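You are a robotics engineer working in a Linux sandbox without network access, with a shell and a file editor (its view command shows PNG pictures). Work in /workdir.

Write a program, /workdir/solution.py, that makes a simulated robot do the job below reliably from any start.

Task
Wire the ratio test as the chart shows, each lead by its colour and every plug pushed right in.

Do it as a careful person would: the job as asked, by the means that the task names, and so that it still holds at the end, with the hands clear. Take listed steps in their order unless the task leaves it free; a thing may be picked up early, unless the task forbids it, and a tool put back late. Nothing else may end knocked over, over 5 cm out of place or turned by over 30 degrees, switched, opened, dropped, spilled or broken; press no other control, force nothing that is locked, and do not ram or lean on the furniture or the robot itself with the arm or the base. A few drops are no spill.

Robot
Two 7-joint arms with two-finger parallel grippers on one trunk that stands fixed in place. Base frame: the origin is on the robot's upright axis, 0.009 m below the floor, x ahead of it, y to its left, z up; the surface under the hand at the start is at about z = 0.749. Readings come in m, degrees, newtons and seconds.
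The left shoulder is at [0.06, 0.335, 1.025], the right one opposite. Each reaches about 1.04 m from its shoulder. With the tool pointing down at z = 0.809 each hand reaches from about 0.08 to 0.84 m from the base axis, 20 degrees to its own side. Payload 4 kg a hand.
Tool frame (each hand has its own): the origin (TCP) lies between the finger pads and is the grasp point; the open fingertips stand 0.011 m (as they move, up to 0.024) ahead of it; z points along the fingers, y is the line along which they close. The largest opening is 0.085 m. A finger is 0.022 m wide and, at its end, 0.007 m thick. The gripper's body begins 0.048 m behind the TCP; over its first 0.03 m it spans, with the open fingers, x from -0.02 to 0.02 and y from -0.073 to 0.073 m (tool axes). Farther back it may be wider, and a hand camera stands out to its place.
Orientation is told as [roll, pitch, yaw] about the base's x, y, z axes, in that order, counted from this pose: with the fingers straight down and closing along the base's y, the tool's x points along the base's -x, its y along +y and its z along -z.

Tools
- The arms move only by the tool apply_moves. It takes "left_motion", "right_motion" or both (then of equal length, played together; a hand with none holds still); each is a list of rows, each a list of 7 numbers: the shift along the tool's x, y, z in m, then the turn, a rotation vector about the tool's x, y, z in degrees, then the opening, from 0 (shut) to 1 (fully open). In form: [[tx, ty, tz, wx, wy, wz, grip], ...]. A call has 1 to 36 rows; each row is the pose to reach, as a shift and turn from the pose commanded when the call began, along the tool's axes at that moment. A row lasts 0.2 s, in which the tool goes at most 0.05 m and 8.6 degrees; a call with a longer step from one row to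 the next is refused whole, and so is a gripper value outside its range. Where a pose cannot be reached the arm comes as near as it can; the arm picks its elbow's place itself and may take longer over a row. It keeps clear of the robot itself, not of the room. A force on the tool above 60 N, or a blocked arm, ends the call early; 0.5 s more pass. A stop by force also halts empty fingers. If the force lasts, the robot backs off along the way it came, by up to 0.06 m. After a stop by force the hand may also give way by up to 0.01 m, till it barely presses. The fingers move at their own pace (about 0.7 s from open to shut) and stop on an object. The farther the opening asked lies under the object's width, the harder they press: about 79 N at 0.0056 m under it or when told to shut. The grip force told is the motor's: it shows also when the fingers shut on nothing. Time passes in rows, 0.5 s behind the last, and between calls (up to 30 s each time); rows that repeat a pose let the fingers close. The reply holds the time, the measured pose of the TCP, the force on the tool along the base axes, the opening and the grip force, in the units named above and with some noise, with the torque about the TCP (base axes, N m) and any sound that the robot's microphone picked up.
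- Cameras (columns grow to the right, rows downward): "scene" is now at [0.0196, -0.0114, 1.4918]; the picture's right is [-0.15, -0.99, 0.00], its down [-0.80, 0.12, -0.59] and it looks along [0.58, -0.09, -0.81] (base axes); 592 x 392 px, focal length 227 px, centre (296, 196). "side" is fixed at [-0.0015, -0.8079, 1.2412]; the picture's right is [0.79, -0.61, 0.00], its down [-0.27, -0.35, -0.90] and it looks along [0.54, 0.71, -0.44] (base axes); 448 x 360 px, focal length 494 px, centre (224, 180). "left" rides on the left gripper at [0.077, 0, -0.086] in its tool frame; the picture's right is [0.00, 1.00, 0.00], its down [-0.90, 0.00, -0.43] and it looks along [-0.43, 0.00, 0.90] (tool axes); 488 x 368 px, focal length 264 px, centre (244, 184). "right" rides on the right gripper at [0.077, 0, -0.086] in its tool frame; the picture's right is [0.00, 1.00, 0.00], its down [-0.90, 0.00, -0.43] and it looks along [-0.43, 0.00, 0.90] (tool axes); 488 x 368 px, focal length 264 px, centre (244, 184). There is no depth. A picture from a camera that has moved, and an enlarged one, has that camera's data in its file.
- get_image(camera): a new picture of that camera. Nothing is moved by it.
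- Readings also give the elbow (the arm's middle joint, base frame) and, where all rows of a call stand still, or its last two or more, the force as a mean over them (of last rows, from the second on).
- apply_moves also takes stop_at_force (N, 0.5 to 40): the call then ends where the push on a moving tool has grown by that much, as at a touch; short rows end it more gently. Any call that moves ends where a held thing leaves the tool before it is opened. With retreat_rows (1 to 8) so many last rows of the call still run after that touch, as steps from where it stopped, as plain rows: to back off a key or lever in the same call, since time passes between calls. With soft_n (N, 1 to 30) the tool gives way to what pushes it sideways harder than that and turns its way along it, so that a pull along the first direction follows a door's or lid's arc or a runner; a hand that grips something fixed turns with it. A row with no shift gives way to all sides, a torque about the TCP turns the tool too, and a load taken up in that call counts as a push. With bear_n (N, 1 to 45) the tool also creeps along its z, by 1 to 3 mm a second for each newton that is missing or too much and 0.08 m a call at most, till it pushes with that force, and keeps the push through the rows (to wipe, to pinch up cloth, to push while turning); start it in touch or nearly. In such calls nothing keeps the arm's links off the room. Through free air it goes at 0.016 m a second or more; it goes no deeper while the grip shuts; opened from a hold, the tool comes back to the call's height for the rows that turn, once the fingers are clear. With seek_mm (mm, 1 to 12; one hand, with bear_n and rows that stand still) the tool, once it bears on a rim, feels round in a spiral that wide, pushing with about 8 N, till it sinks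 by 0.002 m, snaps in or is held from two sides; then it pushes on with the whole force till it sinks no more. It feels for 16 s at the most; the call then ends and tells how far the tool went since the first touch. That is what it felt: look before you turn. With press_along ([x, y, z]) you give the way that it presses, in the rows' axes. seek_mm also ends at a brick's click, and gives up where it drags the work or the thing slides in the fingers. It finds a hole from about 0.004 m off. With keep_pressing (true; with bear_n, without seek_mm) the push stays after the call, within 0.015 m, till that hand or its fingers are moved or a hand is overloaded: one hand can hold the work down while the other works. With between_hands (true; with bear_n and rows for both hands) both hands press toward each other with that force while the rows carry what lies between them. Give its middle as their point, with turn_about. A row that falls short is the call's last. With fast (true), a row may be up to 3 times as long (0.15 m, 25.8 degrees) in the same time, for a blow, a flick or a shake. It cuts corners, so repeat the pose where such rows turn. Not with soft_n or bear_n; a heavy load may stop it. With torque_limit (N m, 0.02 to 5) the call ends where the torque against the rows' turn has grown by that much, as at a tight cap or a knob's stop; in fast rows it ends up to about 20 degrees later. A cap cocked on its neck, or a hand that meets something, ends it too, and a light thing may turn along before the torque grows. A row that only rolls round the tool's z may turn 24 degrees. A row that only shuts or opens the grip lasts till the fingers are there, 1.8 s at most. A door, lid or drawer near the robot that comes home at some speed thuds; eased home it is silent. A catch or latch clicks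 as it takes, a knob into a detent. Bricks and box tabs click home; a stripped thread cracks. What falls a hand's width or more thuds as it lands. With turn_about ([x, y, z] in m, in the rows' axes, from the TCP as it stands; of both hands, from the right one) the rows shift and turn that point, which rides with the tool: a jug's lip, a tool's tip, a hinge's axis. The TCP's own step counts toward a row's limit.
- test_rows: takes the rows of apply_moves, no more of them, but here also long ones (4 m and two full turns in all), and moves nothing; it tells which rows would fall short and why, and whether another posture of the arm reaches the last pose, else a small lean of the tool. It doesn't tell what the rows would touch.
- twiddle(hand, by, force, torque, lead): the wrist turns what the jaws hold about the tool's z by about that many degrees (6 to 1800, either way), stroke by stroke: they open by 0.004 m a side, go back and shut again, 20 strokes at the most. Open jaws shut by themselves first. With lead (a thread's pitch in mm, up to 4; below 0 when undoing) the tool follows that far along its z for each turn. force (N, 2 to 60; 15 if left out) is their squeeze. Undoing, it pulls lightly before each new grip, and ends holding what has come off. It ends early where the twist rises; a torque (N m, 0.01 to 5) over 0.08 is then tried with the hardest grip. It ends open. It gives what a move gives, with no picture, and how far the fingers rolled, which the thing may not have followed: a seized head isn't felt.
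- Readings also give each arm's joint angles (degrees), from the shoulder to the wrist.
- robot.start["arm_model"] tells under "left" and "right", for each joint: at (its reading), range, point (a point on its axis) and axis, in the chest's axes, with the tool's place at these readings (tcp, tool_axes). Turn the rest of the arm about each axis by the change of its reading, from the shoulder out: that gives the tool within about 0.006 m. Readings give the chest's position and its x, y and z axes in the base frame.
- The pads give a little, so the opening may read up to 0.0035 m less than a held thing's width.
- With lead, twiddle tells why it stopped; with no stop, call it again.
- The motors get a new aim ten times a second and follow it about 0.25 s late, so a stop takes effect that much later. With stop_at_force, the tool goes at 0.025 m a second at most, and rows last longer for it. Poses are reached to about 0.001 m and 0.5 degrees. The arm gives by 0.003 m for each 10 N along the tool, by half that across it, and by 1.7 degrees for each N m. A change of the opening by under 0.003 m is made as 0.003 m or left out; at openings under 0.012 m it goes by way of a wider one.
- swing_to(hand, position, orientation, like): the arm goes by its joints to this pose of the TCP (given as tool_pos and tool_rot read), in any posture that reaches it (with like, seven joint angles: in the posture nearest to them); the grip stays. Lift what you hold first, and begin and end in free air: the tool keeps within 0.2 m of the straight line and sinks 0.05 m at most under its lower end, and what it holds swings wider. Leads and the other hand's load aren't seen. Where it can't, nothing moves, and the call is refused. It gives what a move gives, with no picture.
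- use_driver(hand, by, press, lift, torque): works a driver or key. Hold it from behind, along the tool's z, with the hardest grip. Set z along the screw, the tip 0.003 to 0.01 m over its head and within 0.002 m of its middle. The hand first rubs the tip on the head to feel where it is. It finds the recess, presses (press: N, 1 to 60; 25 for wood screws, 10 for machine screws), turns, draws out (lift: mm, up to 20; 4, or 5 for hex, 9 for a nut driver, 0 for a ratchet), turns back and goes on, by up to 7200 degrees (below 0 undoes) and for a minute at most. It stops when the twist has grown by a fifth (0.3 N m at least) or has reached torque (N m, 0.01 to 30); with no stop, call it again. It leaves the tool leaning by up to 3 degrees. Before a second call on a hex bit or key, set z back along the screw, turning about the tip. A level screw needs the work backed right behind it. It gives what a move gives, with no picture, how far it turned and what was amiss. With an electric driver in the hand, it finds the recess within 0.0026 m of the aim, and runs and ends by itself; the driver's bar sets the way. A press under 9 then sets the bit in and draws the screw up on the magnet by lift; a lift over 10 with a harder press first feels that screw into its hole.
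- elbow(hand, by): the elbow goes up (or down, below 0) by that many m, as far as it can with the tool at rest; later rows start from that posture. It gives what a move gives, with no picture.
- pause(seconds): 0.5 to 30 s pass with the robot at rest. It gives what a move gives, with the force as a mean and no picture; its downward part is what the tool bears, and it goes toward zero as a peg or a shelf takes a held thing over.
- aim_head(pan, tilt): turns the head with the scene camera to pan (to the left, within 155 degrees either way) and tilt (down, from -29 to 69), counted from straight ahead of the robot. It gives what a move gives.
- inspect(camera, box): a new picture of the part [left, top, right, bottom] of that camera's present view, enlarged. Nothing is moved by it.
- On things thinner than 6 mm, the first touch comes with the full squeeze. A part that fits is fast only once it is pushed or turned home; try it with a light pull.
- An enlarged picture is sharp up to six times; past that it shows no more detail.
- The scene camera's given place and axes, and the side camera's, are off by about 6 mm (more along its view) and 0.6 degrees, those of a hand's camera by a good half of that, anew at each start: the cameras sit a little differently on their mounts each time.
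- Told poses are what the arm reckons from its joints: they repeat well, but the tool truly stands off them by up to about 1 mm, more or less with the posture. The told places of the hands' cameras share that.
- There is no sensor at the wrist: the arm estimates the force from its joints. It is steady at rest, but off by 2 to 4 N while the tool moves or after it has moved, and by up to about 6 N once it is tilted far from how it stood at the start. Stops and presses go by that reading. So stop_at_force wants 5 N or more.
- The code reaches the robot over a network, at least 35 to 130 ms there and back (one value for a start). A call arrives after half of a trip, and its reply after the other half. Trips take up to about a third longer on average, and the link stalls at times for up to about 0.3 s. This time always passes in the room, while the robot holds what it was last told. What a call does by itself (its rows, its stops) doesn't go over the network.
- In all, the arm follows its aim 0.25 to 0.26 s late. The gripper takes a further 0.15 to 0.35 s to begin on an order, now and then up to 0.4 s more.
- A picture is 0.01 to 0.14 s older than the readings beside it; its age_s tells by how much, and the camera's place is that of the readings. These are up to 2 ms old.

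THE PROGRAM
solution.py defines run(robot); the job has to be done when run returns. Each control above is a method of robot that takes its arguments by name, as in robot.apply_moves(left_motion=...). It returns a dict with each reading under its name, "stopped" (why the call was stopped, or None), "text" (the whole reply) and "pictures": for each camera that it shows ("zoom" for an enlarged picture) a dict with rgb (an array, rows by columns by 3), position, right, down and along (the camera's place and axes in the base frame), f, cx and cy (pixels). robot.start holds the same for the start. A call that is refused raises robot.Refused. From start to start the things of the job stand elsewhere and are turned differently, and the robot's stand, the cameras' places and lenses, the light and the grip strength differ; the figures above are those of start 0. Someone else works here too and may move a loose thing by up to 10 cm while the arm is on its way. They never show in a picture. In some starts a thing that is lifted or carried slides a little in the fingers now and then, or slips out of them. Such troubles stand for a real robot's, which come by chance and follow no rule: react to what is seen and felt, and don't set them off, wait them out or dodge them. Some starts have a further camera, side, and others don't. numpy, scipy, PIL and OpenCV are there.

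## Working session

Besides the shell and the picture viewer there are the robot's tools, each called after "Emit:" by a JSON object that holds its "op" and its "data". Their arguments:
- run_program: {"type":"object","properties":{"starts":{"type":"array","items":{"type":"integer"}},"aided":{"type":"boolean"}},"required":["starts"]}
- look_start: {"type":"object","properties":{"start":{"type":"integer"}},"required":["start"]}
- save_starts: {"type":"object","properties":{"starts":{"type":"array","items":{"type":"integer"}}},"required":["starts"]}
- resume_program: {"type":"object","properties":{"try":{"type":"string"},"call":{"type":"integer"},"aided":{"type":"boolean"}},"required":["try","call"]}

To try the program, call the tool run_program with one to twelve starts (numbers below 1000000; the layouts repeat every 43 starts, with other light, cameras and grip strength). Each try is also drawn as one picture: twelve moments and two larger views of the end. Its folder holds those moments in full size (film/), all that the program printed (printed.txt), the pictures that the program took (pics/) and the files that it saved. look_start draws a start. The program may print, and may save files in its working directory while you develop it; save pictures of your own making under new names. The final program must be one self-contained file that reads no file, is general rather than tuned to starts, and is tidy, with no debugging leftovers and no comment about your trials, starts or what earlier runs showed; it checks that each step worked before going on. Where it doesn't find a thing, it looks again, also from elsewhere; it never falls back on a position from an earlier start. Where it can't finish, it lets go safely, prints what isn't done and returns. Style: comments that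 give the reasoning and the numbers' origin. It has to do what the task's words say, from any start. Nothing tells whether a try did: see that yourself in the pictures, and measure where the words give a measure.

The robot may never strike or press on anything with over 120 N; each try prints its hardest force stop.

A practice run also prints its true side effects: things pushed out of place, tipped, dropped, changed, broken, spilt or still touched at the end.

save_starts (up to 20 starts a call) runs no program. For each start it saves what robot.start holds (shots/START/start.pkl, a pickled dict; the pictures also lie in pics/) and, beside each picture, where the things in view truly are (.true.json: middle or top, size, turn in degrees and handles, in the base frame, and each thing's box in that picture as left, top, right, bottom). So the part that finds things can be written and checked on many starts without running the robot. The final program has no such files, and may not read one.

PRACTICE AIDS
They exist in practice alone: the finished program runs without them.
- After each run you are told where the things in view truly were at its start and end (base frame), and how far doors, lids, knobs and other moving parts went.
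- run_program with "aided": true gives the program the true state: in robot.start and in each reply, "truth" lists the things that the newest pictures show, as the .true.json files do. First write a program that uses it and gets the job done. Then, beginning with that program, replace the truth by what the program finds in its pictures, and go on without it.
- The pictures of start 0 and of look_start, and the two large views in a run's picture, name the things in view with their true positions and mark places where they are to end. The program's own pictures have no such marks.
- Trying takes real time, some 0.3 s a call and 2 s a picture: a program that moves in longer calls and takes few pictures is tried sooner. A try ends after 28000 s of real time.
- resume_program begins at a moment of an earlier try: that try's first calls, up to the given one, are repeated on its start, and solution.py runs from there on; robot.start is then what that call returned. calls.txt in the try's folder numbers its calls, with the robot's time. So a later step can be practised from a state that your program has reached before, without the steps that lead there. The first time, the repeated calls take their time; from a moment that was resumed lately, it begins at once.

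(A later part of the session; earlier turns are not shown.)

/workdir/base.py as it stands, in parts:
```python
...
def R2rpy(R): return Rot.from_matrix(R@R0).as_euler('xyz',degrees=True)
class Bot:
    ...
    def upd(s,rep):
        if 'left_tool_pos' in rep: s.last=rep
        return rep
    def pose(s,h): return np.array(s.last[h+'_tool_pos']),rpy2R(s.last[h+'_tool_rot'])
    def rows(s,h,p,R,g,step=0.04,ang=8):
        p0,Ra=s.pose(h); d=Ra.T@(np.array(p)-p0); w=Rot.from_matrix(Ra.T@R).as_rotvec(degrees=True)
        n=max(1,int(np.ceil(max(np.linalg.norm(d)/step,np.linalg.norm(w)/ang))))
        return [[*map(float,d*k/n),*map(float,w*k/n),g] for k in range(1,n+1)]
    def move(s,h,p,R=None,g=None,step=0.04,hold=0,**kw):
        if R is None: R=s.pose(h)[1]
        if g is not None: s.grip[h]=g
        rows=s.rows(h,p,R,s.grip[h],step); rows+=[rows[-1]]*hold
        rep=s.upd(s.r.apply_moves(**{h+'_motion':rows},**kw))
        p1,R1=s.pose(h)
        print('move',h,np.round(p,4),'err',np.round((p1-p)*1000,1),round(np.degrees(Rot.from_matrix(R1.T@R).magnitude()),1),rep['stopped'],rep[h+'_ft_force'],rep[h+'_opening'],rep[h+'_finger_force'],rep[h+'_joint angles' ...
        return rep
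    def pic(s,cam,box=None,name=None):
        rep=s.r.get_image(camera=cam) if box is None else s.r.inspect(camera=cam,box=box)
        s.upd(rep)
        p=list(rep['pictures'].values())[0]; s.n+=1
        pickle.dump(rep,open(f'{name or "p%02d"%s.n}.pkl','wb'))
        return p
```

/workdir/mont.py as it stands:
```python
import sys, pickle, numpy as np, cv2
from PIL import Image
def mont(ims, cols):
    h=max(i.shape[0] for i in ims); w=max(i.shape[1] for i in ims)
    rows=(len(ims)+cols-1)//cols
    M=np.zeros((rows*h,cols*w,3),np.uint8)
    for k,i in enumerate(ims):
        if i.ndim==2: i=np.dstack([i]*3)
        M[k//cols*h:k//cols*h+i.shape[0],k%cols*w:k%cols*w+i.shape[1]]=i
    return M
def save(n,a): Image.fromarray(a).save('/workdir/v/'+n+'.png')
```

Emit:
{"op": "run_program", "data": {"starts": [0], "aided": true}}

```text
start 0: the program ran to its end; ended at 10 s after 15 calls; force stops 0; side effects: none; picture: runs/003_start0/film.png
truly, at the start (base frame, m): red lead middle [0.457, -0.194, 0.752]; red plug middle [0.541, 0.013, 0.755], turned -31.0 degrees; red plug middle [0.398, -0.412, 0.755], turned -19.0 degrees; black lead middle [0.418, -0.038, 0.751]; black plug middle [0.529, 0.146, 0.755], turned 159.0 degrees; black plug middle [0.377, -0.239, 0.755], turned -153.0 degrees; yellow lead middle [0.531, -0.073, 0.752]; yellow plug middle [0.649, 0.133, 0.755], turned 165.0 degrees; yellow plug middle [0.468, -0.3, 0.755], turned -2.0 degrees; blue lead middle [0.458, -0.108, 0.754]; blue plug middle [0.537, 0.099, 0.755], turned 160.0 degrees; blue plug middle [0.396, -0.322, 0.754], turned -13.0 degrees; white lead middle [0.524, -0.127, 0.751]; white plug middle [0.566, 0.057, 0.755], turned 7.0 degrees; white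 plug middle [0.483, -0.326, 0.755], turned 168.0 degrees; transformer under test middle [0.572, -0.427, 0.798], turned -111.0 degrees
truly, at the end (base frame, m): red lead middle [0.457, -0.194, 0.752]; red plug middle [0.541, 0.013, 0.755], turned -31.0 degrees; red plug middle [0.398, -0.412, 0.755], turned -19.0 degrees; black lead middle [0.418, -0.038, 0.751]; black plug middle [0.529, 0.146, 0.755], turned 159.0 degrees; black plug middle [0.377, -0.239, 0.755], turned -153.0 degrees; yellow lead middle [0.531, -0.073, 0.752]; yellow plug middle [0.649, 0.133, 0.755], turned 165.0 degrees; yellow plug middle [0.468, -0.3, 0.755], turned -2.0 degrees; blue lead middle [0.458, -0.108, 0.754]; blue plug middle [0.537, 0.099, 0.755], turned 160.0 degrees; blue plug middle [0.396, -0.322, 0.754], turned -13.0 degrees; white lead middle [0.524, -0.127, 0.751]; white plug middle [0.566, 0.057, 0.755], turned 7.0 degrees; white plug middle [0.483, -0.326, 0.755], turned 168.0 degrees; standard transformer middle [0.762, 0.085, 0.798], turned -97.0 degrees
e': 'black plug', 'centre': [0.377, -0.239, 0.755], 'size': [0.012, 0.012, 0.056], 'yaw': -153.0, 'tilt': 90, 'foot_top_z': [0.748, 0.761]}, {'name': 'yellow lead', 'centre': [0.531, -0.073, 0.752], 'corners': [[0.468, -0.274, 0.755], [0.642, 0.108, 0.755], [0.642, 0.108, 0.755], [0.468, -0.274, 0.755]], 'top_z': 0.755}, {'name': 'yellow plug', 'centre': [0.649, 0.133, 0.755], 'size': [0.012, 0.012, 0.056], 'yaw': 165.0, 'tilt': 90, 'foot_top_z': [0.748, 0.761]}, {'name': 'yellow plug', 'centre': [0.468, -0.3, 0.755], 'size': [0.012, 0.012, 0.056], 'yaw': -2.0, 'tilt': 90, 'foot_top_z': [0.749, 0.761]}, {'name': 'blue lead', 'centre': [0.458, -0.108, 0.754], 'corners': [[0.402, -0.296, 0.754], [0.528, 0.074, 0.755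], [0.528, 0.074, 0.755], [0.402, -0.296, 0.754]], 'top_z': 0.762}, {'name': 'blue plug', 'centre': [0.537, 0.099, 0.755], 'size': [0.012, 0.012, 0.056], 'yaw': 160.0, 'tilt': 90, 'foot_top_z': [0.747, 0.762]}, {'name': 'blue plug', 'centre': [0.396, -0.322, 0.754], 'size': [0.012, 0.012, 0.056], 'yaw': -13.0, 'tilt': 90, 'foot_top_z': [0.746, 0.762]}, {'name': 'white lead', 'centre': [0.524, -0.127, 0.751], 'corners': [[0.489, -0.301, 0.755], [0.574, 0.032, 0.756], [0.574, 0.032, 0.756], [0.489, -0.301, 0.755]], 'top_z': 0.756}, {'name': 'white plug', 'centre': [0.566, 0.057, 0.755], 'size': [0.012, 0.012, 0.056], 'yaw': 7.0, 'tilt': 88, 'foot_top_z': [0.747, 0.763]}, {'name': 'white plug', 'centre': [0.483, -0.326, 0.755], 'size': [0.012, 0.012, 0.056], 'yaw': 168.0, 'tilt': 90, 'foot_top_z': [0.748, 0.761]}, {'name': 'transformer under test', 'centre': [0.572, -0.427, 0.798], 'size': [0.105, 0.115, 0.099], 'yaw': -111.0, 'tilt': 0, 'foot_top_z': [0.749, 0.848]}]} []
move right [ 0.4  -0.6   1.05] err [ 0.1 -0.8 -0.5] 0.2 None [0.5, 1.5, -0.8] 0.0853 0.1 [3.0, 25.7, 64.3, 86.1, -23.3, 82.8, -117.9] 4.2
{'stopped': None, 'text': '2.06 times; it has an f, cx and cy of its own', '2.06 times; it has an f, cx and cy of its own': ''} {'position': array([ 0.0196, -0.0114,  1.4918]), 'right': array([-0.1495, -0.9888,  0.    ]), 'down': array([-0.8011,  0.1212, -0.5862]), 'along': array([ 0.5796, -0.0876, -0.8102]), 'f': 467.8, 'cx': 256.8, 'cy': 280.6, 'age_s': 0.018, 'rgb': (392, 592, 3)}
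move left [0.62 0.05 0.95] err [-0.3 -0.3 -0.7] 0.2 None [-0.1, -0.2, 0.2] 0.0853 0.0 [11.2, 55.2, -46.2, 48.3, 36.5, 87.7, 136.1] 7.7
move left [0.54 0.1  0.83] err [-0.2  0.2  1. ] 0.2 None [1.3, 0.8, -0.2] 0.0853 0.1 [1.4, 51.3, -44.9, 84.6, 39.4, 60.4, 124.8] 9.3
```

```bash
cd /workdir; ls -R runs/003_start0; cat runs/003_start0/calls.txt; head -c 600 runs/003_start0/printed.txt; python3 -c "
from mont import *
import glob
ims=[np.array(Image.open(f).convert('RGB')) for f in sorted(glob.glob('runs/003_start0/pics/*.png'))]
print([i.shape for i in ims])
save('a',mont(ims[-11:],3))"
```

```text
runs/003_start0:
calls.txt
film
film.png
p01.pkl
p02.pkl
p03.pkl
p04.pkl
p05.pkl
p06.pkl
p07.pkl
p08.pkl
p09.pkl
p10.pkl
pics
printed.txt
solution.py

runs/003_start0/film:
00_0s.png
01_0s.png
02_4s.png
03_4s.png
04_4s.png
05_4s.png
06_9s.png
07_9s.png
08_9s.png
09_9s.png
10_10s.png
11_10s.png

runs/003_start0/pics:
000_left.json
000_left.png
000_right.json
000_right.png
000_scene.json
000_scene.png
000_side.json
000_side.png
003_scene.json
003_scene.png
004_zoom.json
004_zoom.png
005_zoom.json
005_zoom.png
006_zoom.json
006_zoom.png
007_zoom.json
007_zoom.png
009_left.json
009_left.png
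010_zoom.json
010_zoom.png
012_left.json
012_left.png
014_zoom.json
014_zoom.png
015_side.json
015_side.png
016_zoom.json
016_zoom.png
1 2.2 s apply_moves
2 4.2 s apply_moves
3 4.3 s get_image
4 4.4 s inspect
5 4.5 s inspect
6 4.6 s inspect
7 4.7 s inspect
8 7.7 s apply_moves
9 7.8 s get_image
10 7.9 s inspect
11 9.3 s apply_moves
12 9.4 s get_image
13 9.4 s inspect
14 9.5 s get_image
15 9.6 s inspect
['Refused', 'start']
[{'name': 'red lead', 'centre': [0.457, -0.194, 0.752], 'corners': [[0.407, -0.387, 0.755], [0.527, -0.01, 0.755], [0.527, -0.01, 0.755], [0.407, -0.387, 0.755]], 'top_z': 0.755}, {'name': 'red plug', 'centre': [0.541, 0.013, 0.755], 'size': [0.012, 0.012, 0.056], 'yaw': -31.0, 'tilt': 90, 'foot_top_z': [0.748, 0.761]}, {'name': 'red plug', 'centre': [0.398, -0.412, 0.755], 'size': [0.012, 0.012, 0.056], 'yaw': -19.0, 'tilt': 90, 'foot_top_z': [0.748, 0.761]}, {'name': 'black lead', 'centre': [0.418, -0.038, 0.751], 'corners': [[0.366, -0.215, 0.755], [0.518, 0.122, 0.755][(368, 488, 3), (368, 488, 3), (392, 592, 3), (360, 448, 3), (392, 592, 3), (392, 592, 3), (392, 592, 3), (392, 592, 3), (392, 592, 3), (368, 488, 3), (368, 488, 3), (368, 488, 3), (368, 488, 3), (360, 448, 3), (360, 448, 3)]
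```

View /workdir/v/a.png

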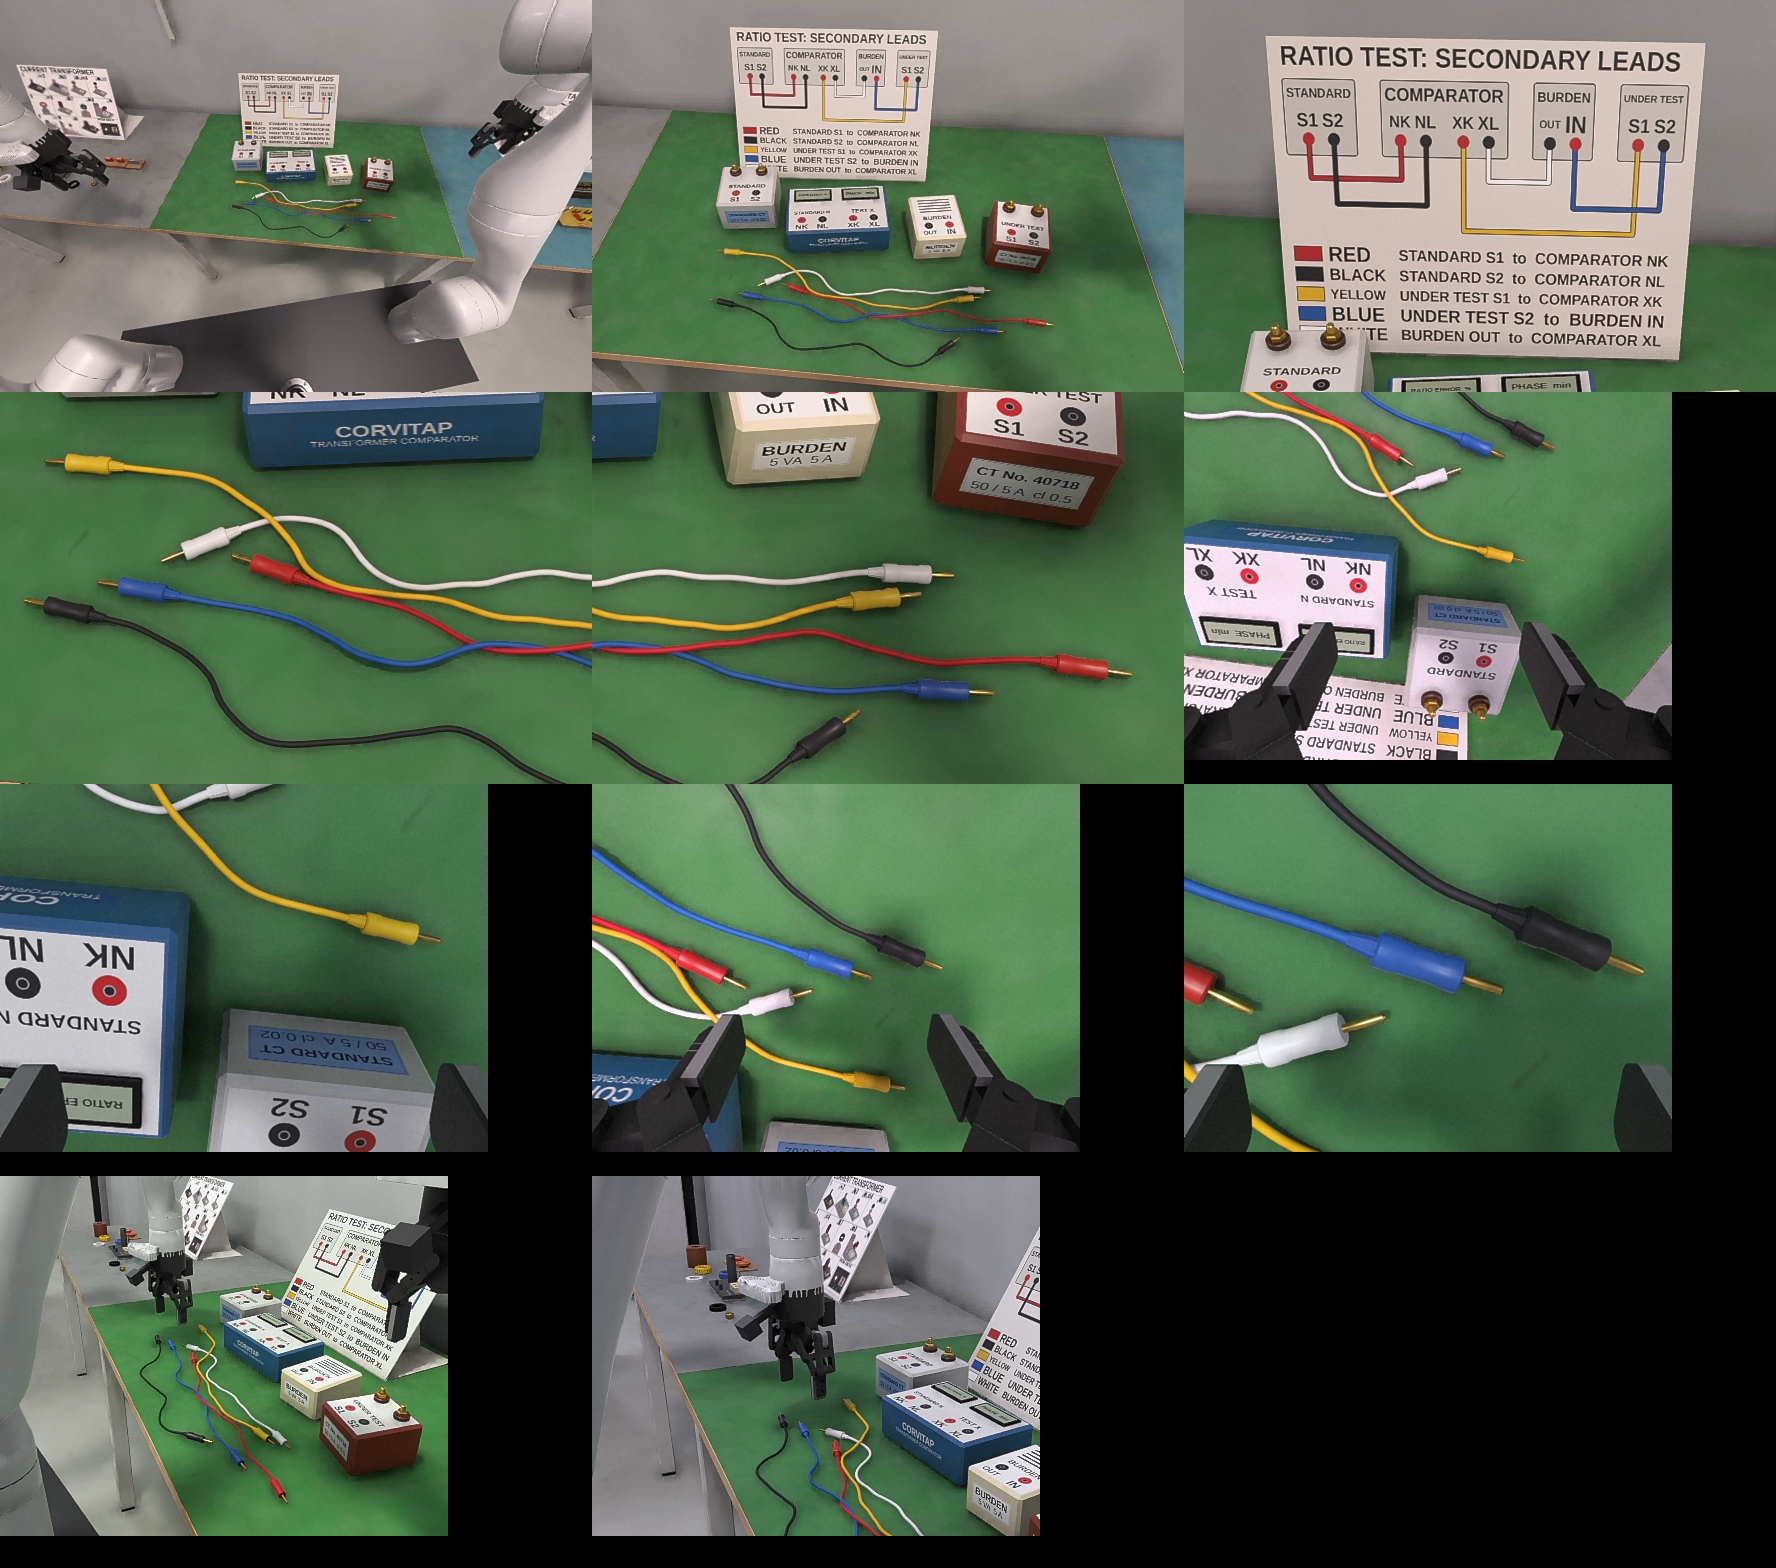

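View /workdir/runs/003_start0/film.png

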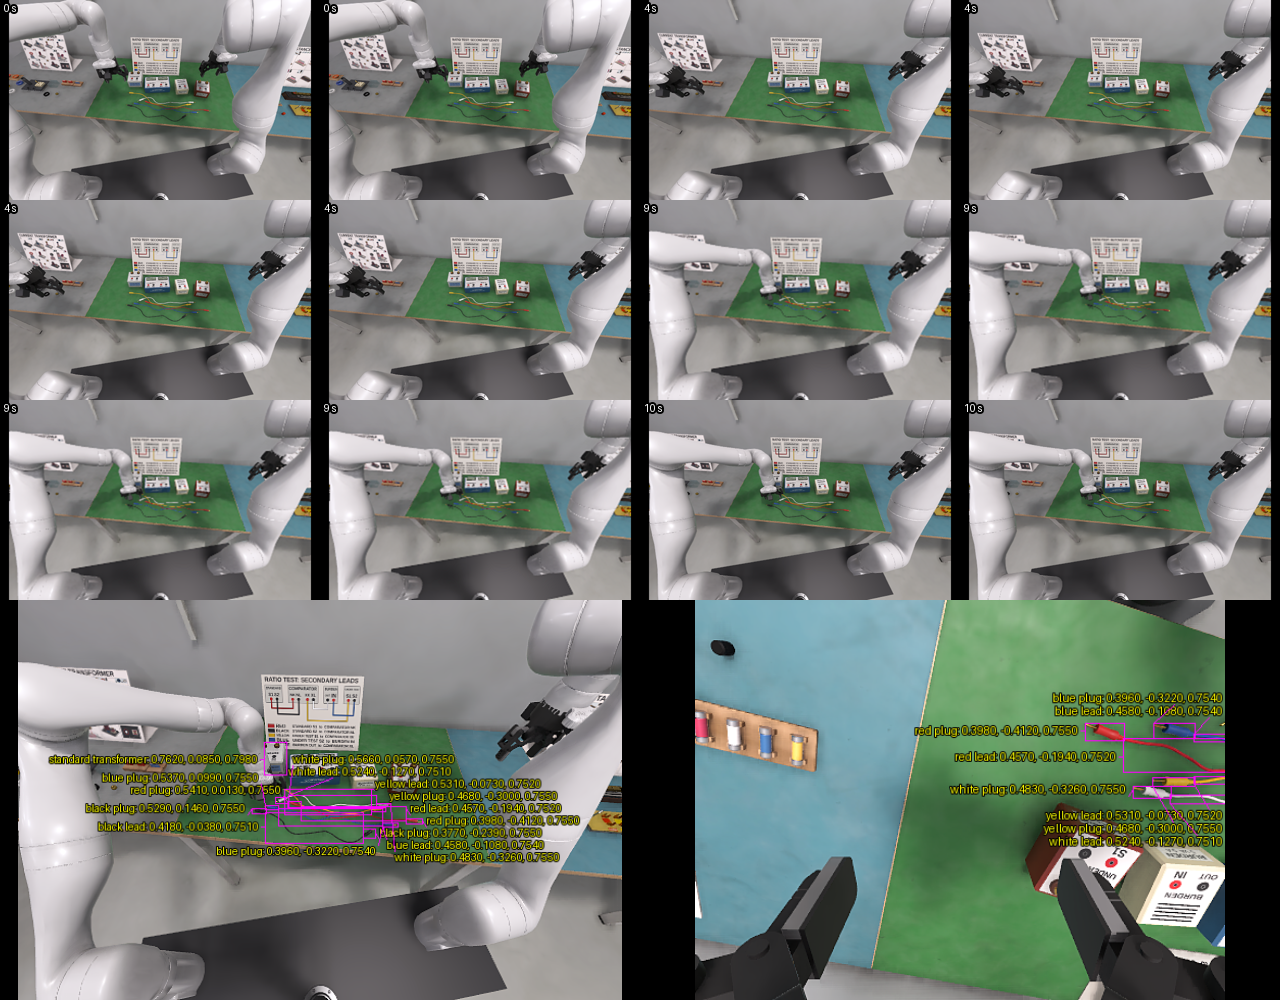

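```bash
cd /workdir; cat > geo.py <<'E'
import numpy as np, pickle, json
from PIL import Image
def loadpic(path):
    p=json.load(open(path.replace('.png','.json'))); p={k:(np.array(v) if isinstance(v,list) else v) for k,v in p.items()}
    p['rgb']=np.array(Image.open(path).convert('RGB')); return p
def ray(p,u,v):
    d=p['along']+p['right']*(u-p['cx'])/p['f']+p['down']*(v-p['cy'])/p['f']; return p['position'],d/np.linalg.norm(d)
def tri(rays):
    A=sum(np.eye(3)-np.outer(d,d) for o,d in rays); b=sum((np.eye(3)-np.outer(d,d))@o for o,d in rays)
    x=np.linalg.solve(A,b); return x,[np.linalg.norm(np.cross(x-o,d)) for o,d in rays]
def onz(p,u,v,z):
    o,d=ray(p,u,v); return o+d*(z-o[2])/d[2]
E
python3 -c "
from geo import *
np.set_printoptions(precision=4,suppress=True)
a=loadpic('runs/003_start0/pics/009_left.png'); s=loadpic('runs/003_start0/pics/004_zoom.png'); l=loadpic('runs/003_start0/pics/000_left.png')
for n,A,S,L in [('S1',(299.5,269),(144,193),(211.5,282)),('S2',(262,265.5),(164,192.5),(183.5,280)),('NK',(174,193.5),(209.5,219),(118.5,230)),('NL',(130.5,190),(230,218.5),(88.5,228)),('XK',(65,184),(261,217),(43,225.5)),('XL',(20,180),(282,216.5),(12.5,223))]:
    print(n,tri([ray(a,*A),ray(s,*S)]),tri([ray(a,*A),ray(l,*L)]))
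z=loadpic('runs/003_start0/pics/014_zoom.png')
P=[onz(z,u,v,0.755) for u,v in [(319,206),(278,192),(197,166),(166,157)]]
print(P,[np.linalg.norm(P[0]-p) for p in P])
import glob
for f in glob.glob('shots/*/pics/*.true.json'):
  for t in json.load(open(f))['things']:
    if t['name'] in('comparator','burden box'): print(f,t)
" | head -40; grep -o "'pictures.*" runs/003_start0/printed.txt | head -c 300;  grep "^{'stopped" runs/003_start0/printed.txt | head -c 1500; python3 -c "
import pickle
d=pickle.load(open('/workdir/runs/003_start0/p05.pkl','rb')); print(d.keys(), d['text'], d.get('truth'))"
```

```text
S1 (array([0.7241, 0.1049, 0.8447]), [np.float64(0.00264259212122311), np.float64(0.0026425921212232376)]) (array([0.7424, 0.1087, 0.8226]), [np.float64(2.0114620167266754e-05), np.float64(2.0114620167075216e-05)])
S2 (array([0.6882, 0.0641, 0.8762]), [np.float64(0.00013785563885290223), np.float64(0.00013785563885290085)]) (array([0.7343, 0.0688, 0.8262]), [np.float64(0.00021401927586708146), np.float64(0.00021401927586704332)])
NK (array([ 0.6507, -0.013 ,  0.829 ]), [np.float64(0.0021978792243284267), np.float64(0.0021978792243283443)]) (array([ 0.6589, -0.0171,  0.8094]), [np.float64(0.00040201882926369534), np.float64(0.00040201882926384517)])
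NL (array([ 0.6497, -0.0527,  0.8247]), [np.float64(0.002345421130654723), np.float64(0.002345421130654656)]) (array([ 0.6555, -0.0583,  0.8089]), [np.float64(0.00011040172221966788), np.float64(0.000110401722219593)])
XK (array([ 0.6463, -0.1131,  0.8211]), [np.float64(0.0034355992123360412), np.float64(0.0034355992123359306)]) (array([ 0.6449, -0.1121,  0.8178]), [np.float64(0.00025459433222387826), np.float64(0.0002545943322239225)])
XL (array([ 0.6436, -0.1546,  0.8186]), [np.float64(0.0035634257219747077), np.float64(0.0035634257219746843)]) (array([ 0.6403, -0.1505,  0.8187]), [np.float64(0.0002963675785997812), np.float64(0.00029636757859975927)])
[array([0.5473, 0.1252, 0.755 ]), array([0.5419, 0.1109, 0.755 ]), array([0.5323, 0.0837, 0.755 ]), array([0.529 , 0.0736, 0.755 ])] [np.float64(0.0), np.float64(0.015277548296081448), np.float64(0.044153611568397304), np.float64(0.05476093596571274)]
shots/8/pics/000_side.true.json {'name': 'burden box', 'centre': [0.519, -0.176, 0.772], 'size': [0.097, 0.116, 0.068], 'yaw': -100.0, 'tilt': 0, 'foot_top_z': [0.738, 0.806], 'box': [245, 187, 318, 250]}
shots/8/pics/000_scene.true.json {'name': 'burden box', 'centre': [0.519, -0.176, 0.772], 'size': [0.097, 0.116, 0.068], 'yaw': -100.0, 'tilt': 0, 'foot_top_z': [0.738, 0.806], 'box': [360, 163, 403, 212]}
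shots/8/pics/000_right.true.json {'name': 'burden box', 'centre': [0.519, -0.176, 0.772], 'size': [0.097, 0.116, 0.068], 'yaw': -100.0, 'tilt': 0, 'foot_top_z': [0.738, 0.806], 'box': [242, 91, 333, 192]}
shots/8/pics/000_left.true.json {'name': 'burden box', 'centre': [0.519, -0.176, 0.772], 'size': [0.097, 0.116, 0.068], 'yaw': -100.0, 'tilt': 0, 'foot_top_z': [0.738, 0.806], 'box': [0, 130, 79, 223]}
shots/27/pics/000_side.true.json {'name': 'burden box', 'centre': [0.682, -0.062, 0.776], 'size': [0.096, 0.116, 0.067], 'yaw': -81.0, 'tilt': 0, 'foot_top_z': [0.742, 0.81], 'box': [275, 214, 333, 262]}
shots/27/pics/000_scene.true.json {'name': 'burden box', 'centre': [0.682, -0.062, 0.776], 'size': [0.096, 0.116, 0.067], 'yaw': -81.0, 'tilt': 0, 'foot_top_z': [0.742, 0.81], 'box': [291, 131, 329, 171]}
shots/27/pics/000_right.true.json {'name': 'burden box', 'centre': [0.682, -0.062, 0.776], 'size': [0.096, 0.116, 0.067], 'yaw': -81.0, 'tilt': 0, 'foot_top_z': [0.742, 0.81], 'box': [229, 220, 298, 302]}
shots/27/pics/000_left.true.json {'name': 'burden box', 'centre': [0.682, -0.062, 0.776], 'size': [0.096, 0.116, 0.067], 'yaw': -81.0, 'tilt': 0, 'foot_top_z': [0.742, 0.81], 'box': [71, 219, 137, 281]}
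shots/2/pics/000_side.true.json {'name': 'burden box', 'centre': [0.635, -0.275, 0.774], 'size': [0.097, 0.117, 0.068], 'yaw': -105.0, 'tilt': 0, 'foot_top_z': [0.74, 0.808], 'box': [185, 220, 259, 297]}
shots/2/pics/000_scene.true.json {'name': 'burden box', 'centre': [0.635, -0.275, 0.774], 'size': [0.097, 0.117, 0.068], 'yaw': -105.0, 'tilt': 0, 'foot_top_z': [0.74, 0.808], 'box': [328, 148, 355, 181]}
shots/2/pics/000_right.true.json {'name': 'burden box', 'centre': [0.635, -0.275, 0.774], 'size': [0.097, 0.117, 0.068], 'yaw': -105.0, 'tilt': 0, 'foot_top_z': [0.74, 0.808], 'box': [211, 170, 303, 271]}
shots/2/pics/000_left.true.json {'name': 'burden box', 'centre': [0.635, -0.275, 0.774], 'size': [0.097, 0.117, 0.068], 'yaw': -105.0, 'tilt': 0, 'foot_top_z': [0.74, 0.808], 'box': [0, 165, 20, 244]}
shots/6/pics/000_side.true.json {'name': 'burden box', 'centre': [0.682, -0.088, 0.772], 'size': [0.1, 0.12, 0.07], 'yaw': -93.0, 'tilt': 0, 'foot_top_z': [0.737, 0.807], 'box': [155, 258, 225, 333]}
shots/6/pics/000_scene.true.json {'name': 'burden box', 'centre': [0.682, -0.088, 0.772], 'size': [0.1, 0.12, 0.07], 'yaw': -93.0, 'tilt': 0, 'foot_top_z': [0.737, 0.807], 'box': [339, 130, 374, 172]}
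shots/6/pics/000_right.true.json {'name': 'burden box', 'centre': [0.682, -0.088, 0.772], 'size': [0.1, 0.12, 0.07], 'yaw': -93.0, 'tilt': 0, 'foot_top_z': [0.737, 0.807], 'box': [223, 209, 285, 284]}
shots/6/pics/000_left.true.json {'name': 'burden box', 'centre': [0.682, -0.088, 0.772], 'size': [0.1, 0.12, 0.07], 'yaw': -93.0, 'tilt': 0, 'foot_top_z': [0.737, 0.807], 'box': [41, 226, 118, 298]}
shots/7/pics/000_side.true.json {'name': 'comparator', 'centre': [0.648, 0.125, 0.775], 'size': [0.198, 0.123, 0.07], 'yaw': -86.0, 'tilt': 0, 'foot_top_z': [0.74, 0.81], 'box': [228, 117, 304, 198]}
shots/7/pics/000_scene.true.json {'name': 'comparator', 'centre': [0.648, 0.125, 0.775], 'size': [0.198, 0.123, 0.07], 'yaw': -86.0, 'tilt': 0, 'foot_top_z': [0.74, 0.81], 'box': [237, 144, 299, 183]}
shots/7/pics/000_right.true.json {'name': 'comparator', 'centre': [0.648, 0.125, 0.775], 'size': [0.198, 0.123, 0.07], 'yaw': -86.0, 'tilt': 0, 'foot_top_z': [0.74, 0.81], 'box': [321, 182, 449, 257]}
shots/7/pics/000_left.true.json {'name': 'comparator', 'centre': [0.648, 0.125, 0.775], 'size': [0.198, 0.123, 0.07], 'yaw': -86.0, 'tilt': 0, 'foot_top_z': [0.74, 0.81], 'box': [139, 203, 258, 280]}
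shots/4/pics/000_side.true.json {'name': 'burden box', 'centre': [0.609, -0.22, 0.776], 'size': [0.1, 0.119, 0.07], 'yaw': -104.0, 'tilt': 0, 'foot_top_z': [0.742, 0.811], 'box': [272, 208, 352, 271]}
shots/4/pics/000_scene.true.json {'name': 'burden box', 'centre': [0.609, -0.22, 0.776], 'size': [0.1, 0.119, 0.07], 'yaw': -104.0, 'tilt': 0, 'foot_top_z': [0.742, 0.811], 'box': [317, 154, 343, 186]}
shots/4/pics/000_right.true.json {'name': 'burden box', 'centre': [0.609, -0.22, 0.776], 'size': [0.1, 0.119, 0.07], 'yaw': -104.0, 'tilt': 0, 'foot_top_z': [0.742, 0.811], 'box': [207, 151, 298, 252]}
shots/4/pics/000_left.true.json {'name': 'burden box', 'centre': [0.609, -0.22, 0.776], 'size': [0.1, 0.119, 0.07], 'yaw': -104.0, 'tilt': 0, 'foot_top_z': [0.742, 0.811], 'box': [0, 175, 79, 260]}
shots/1/pics/000_side.true.json {'name': 'burden box', 'centre': [0.603, -0.159, 0.768], 'size': [0.099, 0.119, 0.069], 'yaw': -90.0, 'tilt': 0, 'foot_top_z': [0.734, 0.803], 'box': [110, 134, 176, 194]}
shots/1/pics/000_scene.true.json {'name': 'burden box', 'centre': [0.603, -0.159, 0.768], 'size': [0.099, 0.119, 0.069], 'yaw': -90.0, 'tilt': 0, 'foot_top_z': [0.734, 0.803], 'box': [332, 144, 368, 184]}
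shots/1/pics/000_right.true.json {'name': 'burden box', 'centre': [0.603, -0.159, 0.768], 'size': [0.099, 0.119, 0.069], 'yaw': -90.0, 'tilt': 0, 'foot_top_z': [0.734, 0.803], 'box': [252, 149, 328, 236]}
shots/1/pics/000_left.true.json {'name': 'burden box', 'centre': [0.603, -0.159, 0.768], 'size': [0.099, 0.119, 0.069], 'yaw': -90.0, 'tilt': 0, 'foot_top_z': [0.734, 0.803], 'box': [0, 141, 55, 229]}
{'stopped': None, 'text': "time_s: 2.2\nleft_tool_pos: [0.45, 0.4504, 1.0501]\nleft_tool_rot: [-0.1, -0.2, -0.1]\nleft_ft_force: [1.1, -0.2, 0.1]\nleft_ft_torque: [0.05, 0.11, 0.13]\nleft_opening: 0.0853\nleft_finger_force: 0.0\nleft_joint angles: [-59.3, 24.8, -62.4, 88.1, 22.0, 80.3, 175.6]\nleft_elbow: [0.1402, 0.4819, 1.4089]\nright_tool_pos: [0.4904, -0.3762, 1.0213]\nright_tool_rot: [0.0, 0.0, 0.0]\nright_ft_force: [-0.3, 0.6, -0.8]\nright_ft_torque: [-0.11, -0.1, 0.03]\nright_opening: 0.0853\nright_finger_force: 0.0\nright_joint angles: [36.3, 27.5, 65.6, 90.4, -25.3, 78.6, -148.1]\nright_elbow: [0.2261, -0.2189, 1.395]\nleft joints allow a turn about the tool's z of: [40.0, -360.0]\nchest position: [-0.0001, -0.0001, 1.025]\nchest axes: [[1.0, 0.0001, 0.0], [-0.0001, 1.0, 0.0], [0.0, 0.0, 1.0]]\nhead pan, tilt: [-8.6, 54.1]", 'time_s': 2.2, 'left_tool_pos': [0.45, 0.4504, 1.0501], 'left_tool_rot': [-0.1, -0.2, -0.1], 'left_ft_force': [1.1, -0.2, 0.1], 'left_ft_torque': [0.05, 0.11, 0.13], 'left_opening': 0.0853, 'left_finger_force': 0.0, 'left_joint angles': [-59.3, 24.8, -62.4, 88.1, 22.0, 80.3, 175.6], 'left_elbow': [0.1402, 0.4819, 1.4089], 'right_tool_pos': [0.4904, -0.3762, 1.0213], 'right_tool_rot': [0.0, 0.0, 0.0], 'right_ft_force': [-0.3, 0.6, -0.8], 'right_ft_torque': [-0.11, -0.1, 0.03], 'right_opening': 0.0853, 'right_finger_force': 0.0, 'right_joint angles':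 [36.3, 27.5, 65.6, 90.4, -25.3, 78.6, -148.1], 'right_elbow': [0.2261, -0.2189, 1.395], "left jointdict_keys(['stopped', 'text', 'taken', 'truth', 'pictures']) taken [{'name': 'red lead', 'centre': [0.457, -0.194, 0.752], 'corners': [[0.407, -0.387, 0.755], [0.527, -0.01, 0.755], [0.527, -0.01, 0.755], [0.407, -0.387, 0.755]], 'top_z': 0.755}, {'name': 'red plug', 'centre': [0.541, 0.013, 0.755], 'size': [0.012, 0.012, 0.056], 'yaw': -31.0, 'tilt': 90, 'foot_top_z': [0.748, 0.761]}, {'name': 'red plug', 'centre': [0.398, -0.412, 0.755], 'size': [0.012, 0.012, 0.056], 'yaw': -19.0, 'tilt': 90, 'foot_top_z': [0.748, 0.761]}, {'name': 'black lead', 'centre': [0.418, -0.038, 0.751], 'corners': [[0.366, -0.215, 0.755], [0.518, 0.122, 0.755], [0.518, 0.122, 0.755], [0.355, -0.194, 0.752]], 'top_z': 0.755}, {'name': 'black plug', 'centre': [0.529, 0.146, 0.755], 'size': [0.012, 0.012, 0.056], 'yaw': 159.0, 'tilt': 90, 'foot_top_z': [0.749, 0.761]}, {'name': 'black plug', 'centre': [0.377, -0.239, 0.755], 'size': [0.012, 0.012, 0.056], 'yaw': -153.0, 'tilt': 90, 'foot_top_z': [0.748, 0.761]}, {'name': 'yellow lead', 'centre': [0.531, -0.073, 0.752], 'corners': [[0.468, -0.274, 0.755], [0.642, 0.108, 0.755], [0.642, 0.108, 0.755], [0.468, -0.274, 0.755]], 'top_z': 0.755}, {'name': 'yellow plug', 'centre': [0.649, 0.133, 0.755], 'size': [0.012, 0.012, 0.056], 'yaw': 165.0, 'tilt': 90, 'foot_top_z': [0.748, 0.761]}, {'name': 'yellow plug', 'centre': [0.468, -0.3, 0.755], 'size': [0.012, 0.012, 0.056], 'yaw': -2.0, 'tilt': 90, 'foot_top_z': [0.749, 0.761]}, {'name': 'blue lead', 'centre': [0.458, -0.108, 0.754], 'corners': [[0.402, -0.296, 0.754], [0.528, 0.074, 0.755], [0.528, 0.074, 0.755], [0.402, -0.296, 0.754]], 'top_z': 0.762}, {'name': 'blue plug', 'centre': [0.537, 0.099, 0.755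], 'size': [0.012, 0.012, 0.056], 'yaw': 160.0, 'tilt': 90, 'foot_top_z': [0.747, 0.762]}, {'name': 'blue plug', 'centre': [0.396, -0.322, 0.754], 'size': [0.012, 0.012, 0.056], 'yaw': -13.0, 'tilt': 90, 'foot_top_z': [0.746, 0.762]}, {'name': 'white lead', 'centre': [0.524, -0.127, 0.751], 'corners': [[0.489, -0.301, 0.755], [0.574, 0.032, 0.756], [0.574, 0.032, 0.756], [0.489, -0.301, 0.755]], 'top_z': 0.756}, {'name': 'white plug', 'centre': [0.566, 0.057, 0.755], 'size': [0.012, 0.012, 0.056], 'yaw': 7.0, 'tilt': 88, 'foot_top_z': [0.747, 0.763]}, {'name': 'white plug', 'centre': [0.483, -0.326, 0.755], 'size': [0.012, 0.012, 0.056], 'yaw': 168.0, 'tilt': 90, 'foot_top_z': [0.748, 0.761]}, {'name': 'standard transformer', 'centre': [0.762, 0.085, 0.798], 'size': [0.115, 0.115, 0.099], 'yaw': -97.0, 'tilt': 0, 'foot_top_z': [0.749, 0.848]}]
```

```bash
cd /workdir; cat >> base.py <<'E'
def frame(head,tilt):
    # tool z leans by tilt toward heading; tool x (camera) on the heading side when tilt=0
    c,s=np.cos(np.radians(tilt)),np.sin(np.radians(tilt)); h=np.array([np.cos(np.radians(head)),np.sin(np.radians(head)),0]); up=np.array([0,0,1.])
    z=s*h-c*up; x=c*h+s*up
    return np.column_stack([x,np.cross(z,x),z])
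def proj(p,X):
    d=np.array(X)-p['position']; z=d@p['along']; return np.array([p['cx']+p['f']*(d@p['right'])/z,p['cy']+p['f']*(d@p['down'])/z])
def zoom(b,cam,X,k,ref=None):
    p=ref or b.r.start['pictures'][cam]; u,v=proj(p,X); H,W=p['rgb'].shape[:2]; w,h=W/k/2,H/k/2
    u=np.clip(u,w,W-w); v=np.clip(v,h,H-h)
    return b.pic(cam,[int(u-w),int(v-h),int(u+w),int(v+h)])
def swing(b,h,p,R,like=None):
    kw={} if like is None else {'like':like}
    rep=b.upd(b.r.swing_to(hand=h,position=[float(v) for v in p],orientation=[float(v) for v in R2rpy(R)],**kw))
    print('swing',h,rep[h+'_tool_pos'],rep[h+'_joint angles'],rep['stopped'],rep['time_s'])
E
cat base.py > solution.py; cat >> solution.py <<'E'
def run(robot):
    b=Bot(robot); h='left'
    d=np.array([np.cos(np.radians(69)),np.sin(np.radians(69)),0])
    c=np.array([0.529,0.146,0.755])-0.004*d
    R=frame(69+180,-25)
    b.move(h,c+[0,0,0.12],R,g=0.35)
    b.pic(h)
    b.move(h,c+[0,0,0.03],R)
    b.pic(h)
    rep=b.move(h,c+[0,0,0.0],R,step=0.003,stop_at_force=6); print(rep['text'])
    p=b.pose(h)[0]
    b.move(h,p+[0,0,0.002],R)
    zoom(b,'scene',c,4)
    b.move(h,p+[0,0,0.002],R,g=0)
    b.pic(h)
    b.move(h,p+[0,0,0.15],R)
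    b.pic(h); zoom(b,'scene',c,2)
    S=np.array([0.652,-0.057,0.814])
    R2=frame(-30,65)
    print(robot.test_rows(left_motion=b.rows(h,S+[0,0,0.1],R2,0))['text'])
    b.move(h,S+[0,0,0.1],R2)
    b.pic(h); zoom(b,'scene',S,2); b.pic('side')
    b.move(h,S+[0,0,0.045],R2)
    q=b.pic(h); zoom(b,h,S,3,q); zoom(b,'scene',S,4); b.pic('side'); b.pic('right')
E
cat > pm.py <<'E'
import sys,glob
from mont import *
run=sorted(glob.glob(f'/workdir/runs/{sys.argv[1]}*'))[-1]
fs=[f for f in sorted(glob.glob(run+'/pics/*.png')) if '/000_' not in f]
if len(sys.argv)>2: fs=eval('fs['+sys.argv[2]+']') if ':' in sys.argv[2] else [f for f in fs if int(f.split('/')[-1].split('_')[0]) in eval('['+sys.argv[2]+']')]
ims=[]
for f in fs:
    im=np.array(Image.open(f).convert('RGB')); cv2.putText(im,f.split('/')[-1][:-4],(5,18),0,0.6,(255,255,0),2); ims.append(im)
save('a',mont(ims,int(sys.argv[3]) if len(sys.argv)>3 else 3))
E
```

```text
(no output)
```

Emit:
{"op": "run_program", "data": {"starts": [0]}}

```text
start 0: the program ran to its end; ended at 15 s after 23 calls; force stops 0; side effects: ww black lead a is still touched; picture: runs/004_start0/film.png
truly, at the start (base frame, m): red lead middle [0.457, -0.194, 0.752]; red plug middle [0.541, 0.013, 0.755], turned -31.0 degrees; red plug middle [0.398, -0.412, 0.755], turned -19.0 degrees; black lead middle [0.418, -0.038, 0.751]; black plug middle [0.529, 0.146, 0.755], turned 159.0 degrees; black plug middle [0.377, -0.239, 0.755], turned -153.0 degrees; yellow lead middle [0.531, -0.073, 0.752]; yellow plug middle [0.649, 0.133, 0.755], turned 165.0 degrees; yellow plug middle [0.468, -0.3, 0.755], turned -2.0 degrees; blue lead middle [0.458, -0.108, 0.754]; blue plug middle [0.537, 0.099, 0.755], turned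 160.0 degrees; blue plug middle [0.396, -0.322, 0.754], turned -13.0 degrees; white lead middle [0.524, -0.127, 0.751]; white plug middle [0.566, 0.057, 0.755], turned 7.0 degrees; white plug middle [0.483, -0.326, 0.755], turned 168.0 degrees; transformer under test middle [0.572, -0.427, 0.798], turned -111.0 degrees
truly, at the end (base frame, m): red lead middle [0.457, -0.194, 0.752]; red plug middle [0.541, 0.013, 0.755], turned -31.0 degrees; red plug middle [0.398, -0.412, 0.755], turned -19.0 degrees; black lead middle [0.57, -0.164, 0.833]; black plug middle [0.669, -0.067, 0.853], turned -29.0 degrees; black plug middle [0.389, -0.232, 0.755], turned 124.0 degrees; yellow lead middle [0.531, -0.073, 0.752]; yellow plug middle [0.649, 0.133, 0.755], turned 165.0 degrees; yellow plug middle [0.468, -0.3, 0.755], turned -2.0 degrees; blue lead middle [0.458, -0.108, 0.754]; blue plug middle [0.538, 0.099, 0.755], turned 160.0 degrees; blue plug middle [0.396, -0.322, 0.754], turned -13.0 degrees; white lead middle [0.524, -0.127, 0.751]; white plug middle [0.566, 0.057, 0.755], turned 7.0 degrees; white plug middle [0.483, -0.326, 0.755], turned 168.0 degrees; comparator middle [0.678, -0.088, 0.784], turned -96.0 degrees
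move left [0.5276 0.1423 0.875 ] err [ 0.3  0.5 -0.2] 0.2 None [1.3, 0.4, 0.4] 0.0295 0.1 [28.8, 41.3, -12.6, 86.5, 35.5, 66.2, 53.5] 2.6
move left [0.5276 0.1423 0.785 ] err [-0.5 -1.1 -0.2] 0.2 None [2.9, 1.2, 0.4] 0.0295 0.0 [30.4, 49.5, -10.1, 89.8, 39.3, 56.1, 46.8] 3.9
move left [0.5276 0.1423 0.755 ] err [-0.5 -0.3 19.7] 0.1 stopped in row 5 (left hand): the force on the tool changed by as much as was asked; the commanded pose now lies on the row's line, as far along as the tool got [1.6, 0.3, 1.5] 0.0295 0.2 [30.5, 50.4, -9.8, 90.1, 39.7, 54.9, 46.1] 5.6
time_s: 5.6
left_tool_pos: [0.5271, 0.142, 0.7747]
left_tool_rot: [0.1, -25.1, 68.9]
left_ft_force: [1.6, 0.3, 1.5]
left_ft_torque: [-0.1, 0.36, 0.4]
left_opening: 0.0295
left_finger_force: 0.2
left_joint angles: [30.5, 50.4, -9.8, 90.1, 39.7, 54.9, 46.1]
left_elbow: [0.342, 0.1711, 1.2939]
right_tool_pos: [0.4903, -0.3761, 1.0215]
right_tool_rot: [0.0, 0.0, 0.0]
right_ft_force: [-0.4, 0.1, 0.6]
right_ft_torque: [0.01, -0.1, -0.02]
right_opening: 0.0853
right_finger_force: 0.0
right_joint angles: [36.4, 27.4, 65.6, 90.4, -25.3, 78.6, -148.2]
right_elbow: [0.226, -0.2191, 1.396]
left joints allow a turn about the tool's z of: [140.0, -300.0]
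chest position: [-0.0001, -0.0001, 1.025]
chest axes: [[1.0, 0.0, 0.0], [0.0, 1.0, 0.0], [0.0, 0.0, 1.0]]
head pan, tilt: [-8.6, 54.1]
stopped in row 5 (left hand): the force on the tool changed by as much as was asked; the commanded pose now lies on the row's line, as far along as the tool got
move left [0.5271 0.142  0.7767] err [0.1 0.  0.4] 0.5 None [2.3, 0.2, 0.1] 0.0295 0.0 [30.0, 50.0, -10.1, 90.4, 39.5, 54.7, 46.5] 6.4
move left [0.5271 0.142  0.7767] err [-0.1  0.  -0.8] 0.1 None [1.3, -0.2, -0.2] 0.0125 78.3 [30.4, 50.3, -9.8, 90.1, 39.7, 55.0, 46.2] 7.8
move left [0.5271 0.142  0.9247] err [-0.3 -0.1  1.1] 0.1 None [2.1, 0.8, -0.3] 0.0125 78.7 [28.2, 37.5, -13.8, 83.1, 33.7, 72.5, 57.3] 9.4
every row is in reach
move left [ 0.652 -0.057  0.914] err [ 0.6 -0.4 -0.3] 0.4 None [-0.8, 2.4, 0.8] 0.0125 78.5 [31.7, 44.2, -5.3, 110.2, -10.8, -40.0, 9.3] 13.2
move left [ 0.652 -0.057  0.859] err [-0.3  0.1 -0.7] 0.5 None [0.2, 0.7, 1.2] 0.0125 78.3 [30.6, 51.8, -6.1, 110.3, -7.5, -47.7, 7.5] 14.5
```

```bash
cd /workdir; cat $(ls -d runs/* | tail -1)/printed.txt; python3 pm.py ""
```

```text
move left [0.5276 0.1423 0.875 ] err [ 0.3  0.5 -0.2] 0.2 None [1.3, 0.4, 0.4] 0.0295 0.1 [28.8, 41.3, -12.6, 86.5, 35.5, 66.2, 53.5] 2.6
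move left [0.5276 0.1423 0.785 ] err [-0.5 -1.1 -0.2] 0.2 None [2.9, 1.2, 0.4] 0.0295 0.0 [30.4, 49.5, -10.1, 89.8, 39.3, 56.1, 46.8] 3.9
move left [0.5276 0.1423 0.755 ] err [-0.5 -0.3 19.7] 0.1 stopped in row 5 (left hand): the force on the tool changed by as much as was asked; the commanded pose now lies on the row's line, as far along as the tool got [1.6, 0.3, 1.5] 0.0295 0.2 [30.5, 50.4, -9.8, 90.1, 39.7, 54.9, 46.1] 5.6
time_s: 5.6
left_tool_pos: [0.5271, 0.142, 0.7747]
left_tool_rot: [0.1, -25.1, 68.9]
left_ft_force: [1.6, 0.3, 1.5]
left_ft_torque: [-0.1, 0.36, 0.4]
left_opening: 0.0295
left_finger_force: 0.2
left_joint angles: [30.5, 50.4, -9.8, 90.1, 39.7, 54.9, 46.1]
left_elbow: [0.342, 0.1711, 1.2939]
right_tool_pos: [0.4903, -0.3761, 1.0215]
right_tool_rot: [0.0, 0.0, 0.0]
right_ft_force: [-0.4, 0.1, 0.6]
right_ft_torque: [0.01, -0.1, -0.02]
right_opening: 0.0853
right_finger_force: 0.0
right_joint angles: [36.4, 27.4, 65.6, 90.4, -25.3, 78.6, -148.2]
right_elbow: [0.226, -0.2191, 1.396]
left joints allow a turn about the tool's z of: [140.0, -300.0]
chest position: [-0.0001, -0.0001, 1.025]
chest axes: [[1.0, 0.0, 0.0], [0.0, 1.0, 0.0], [0.0, 0.0, 1.0]]
head pan, tilt: [-8.6, 54.1]
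stopped in row 5 (left hand): the force on the tool changed by as much as was asked; the commanded pose now lies on the row's line, as far along as the tool got
move left [0.5271 0.142  0.7767] err [0.1 0.  0.4] 0.5 None [2.3, 0.2, 0.1] 0.0295 0.0 [30.0, 50.0, -10.1, 90.4, 39.5, 54.7, 46.5] 6.4
move left [0.5271 0.142  0.7767] err [-0.1  0.  -0.8] 0.1 None [1.3, -0.2, -0.2] 0.0125 78.3 [30.4, 50.3, -9.8, 90.1, 39.7, 55.0, 46.2] 7.8
move left [0.5271 0.142  0.9247] err [-0.3 -0.1  1.1] 0.1 None [2.1, 0.8, -0.3] 0.0125 78.7 [28.2, 37.5, -13.8, 83.1, 33.7, 72.5, 57.3] 9.4
every row is in reach
move left [ 0.652 -0.057  0.914] err [ 0.6 -0.4 -0.3] 0.4 None [-0.8, 2.4, 0.8] 0.0125 78.5 [31.7, 44.2, -5.3, 110.2, -10.8, -40.0, 9.3] 13.2
move left [ 0.652 -0.057  0.859] err [-0.3  0.1 -0.7] 0.5 None [0.2, 0.7, 1.2] 0.0125 78.3 [30.6, 51.8, -6.1, 110.3, -7.5, -47.7, 7.5] 14.5
```

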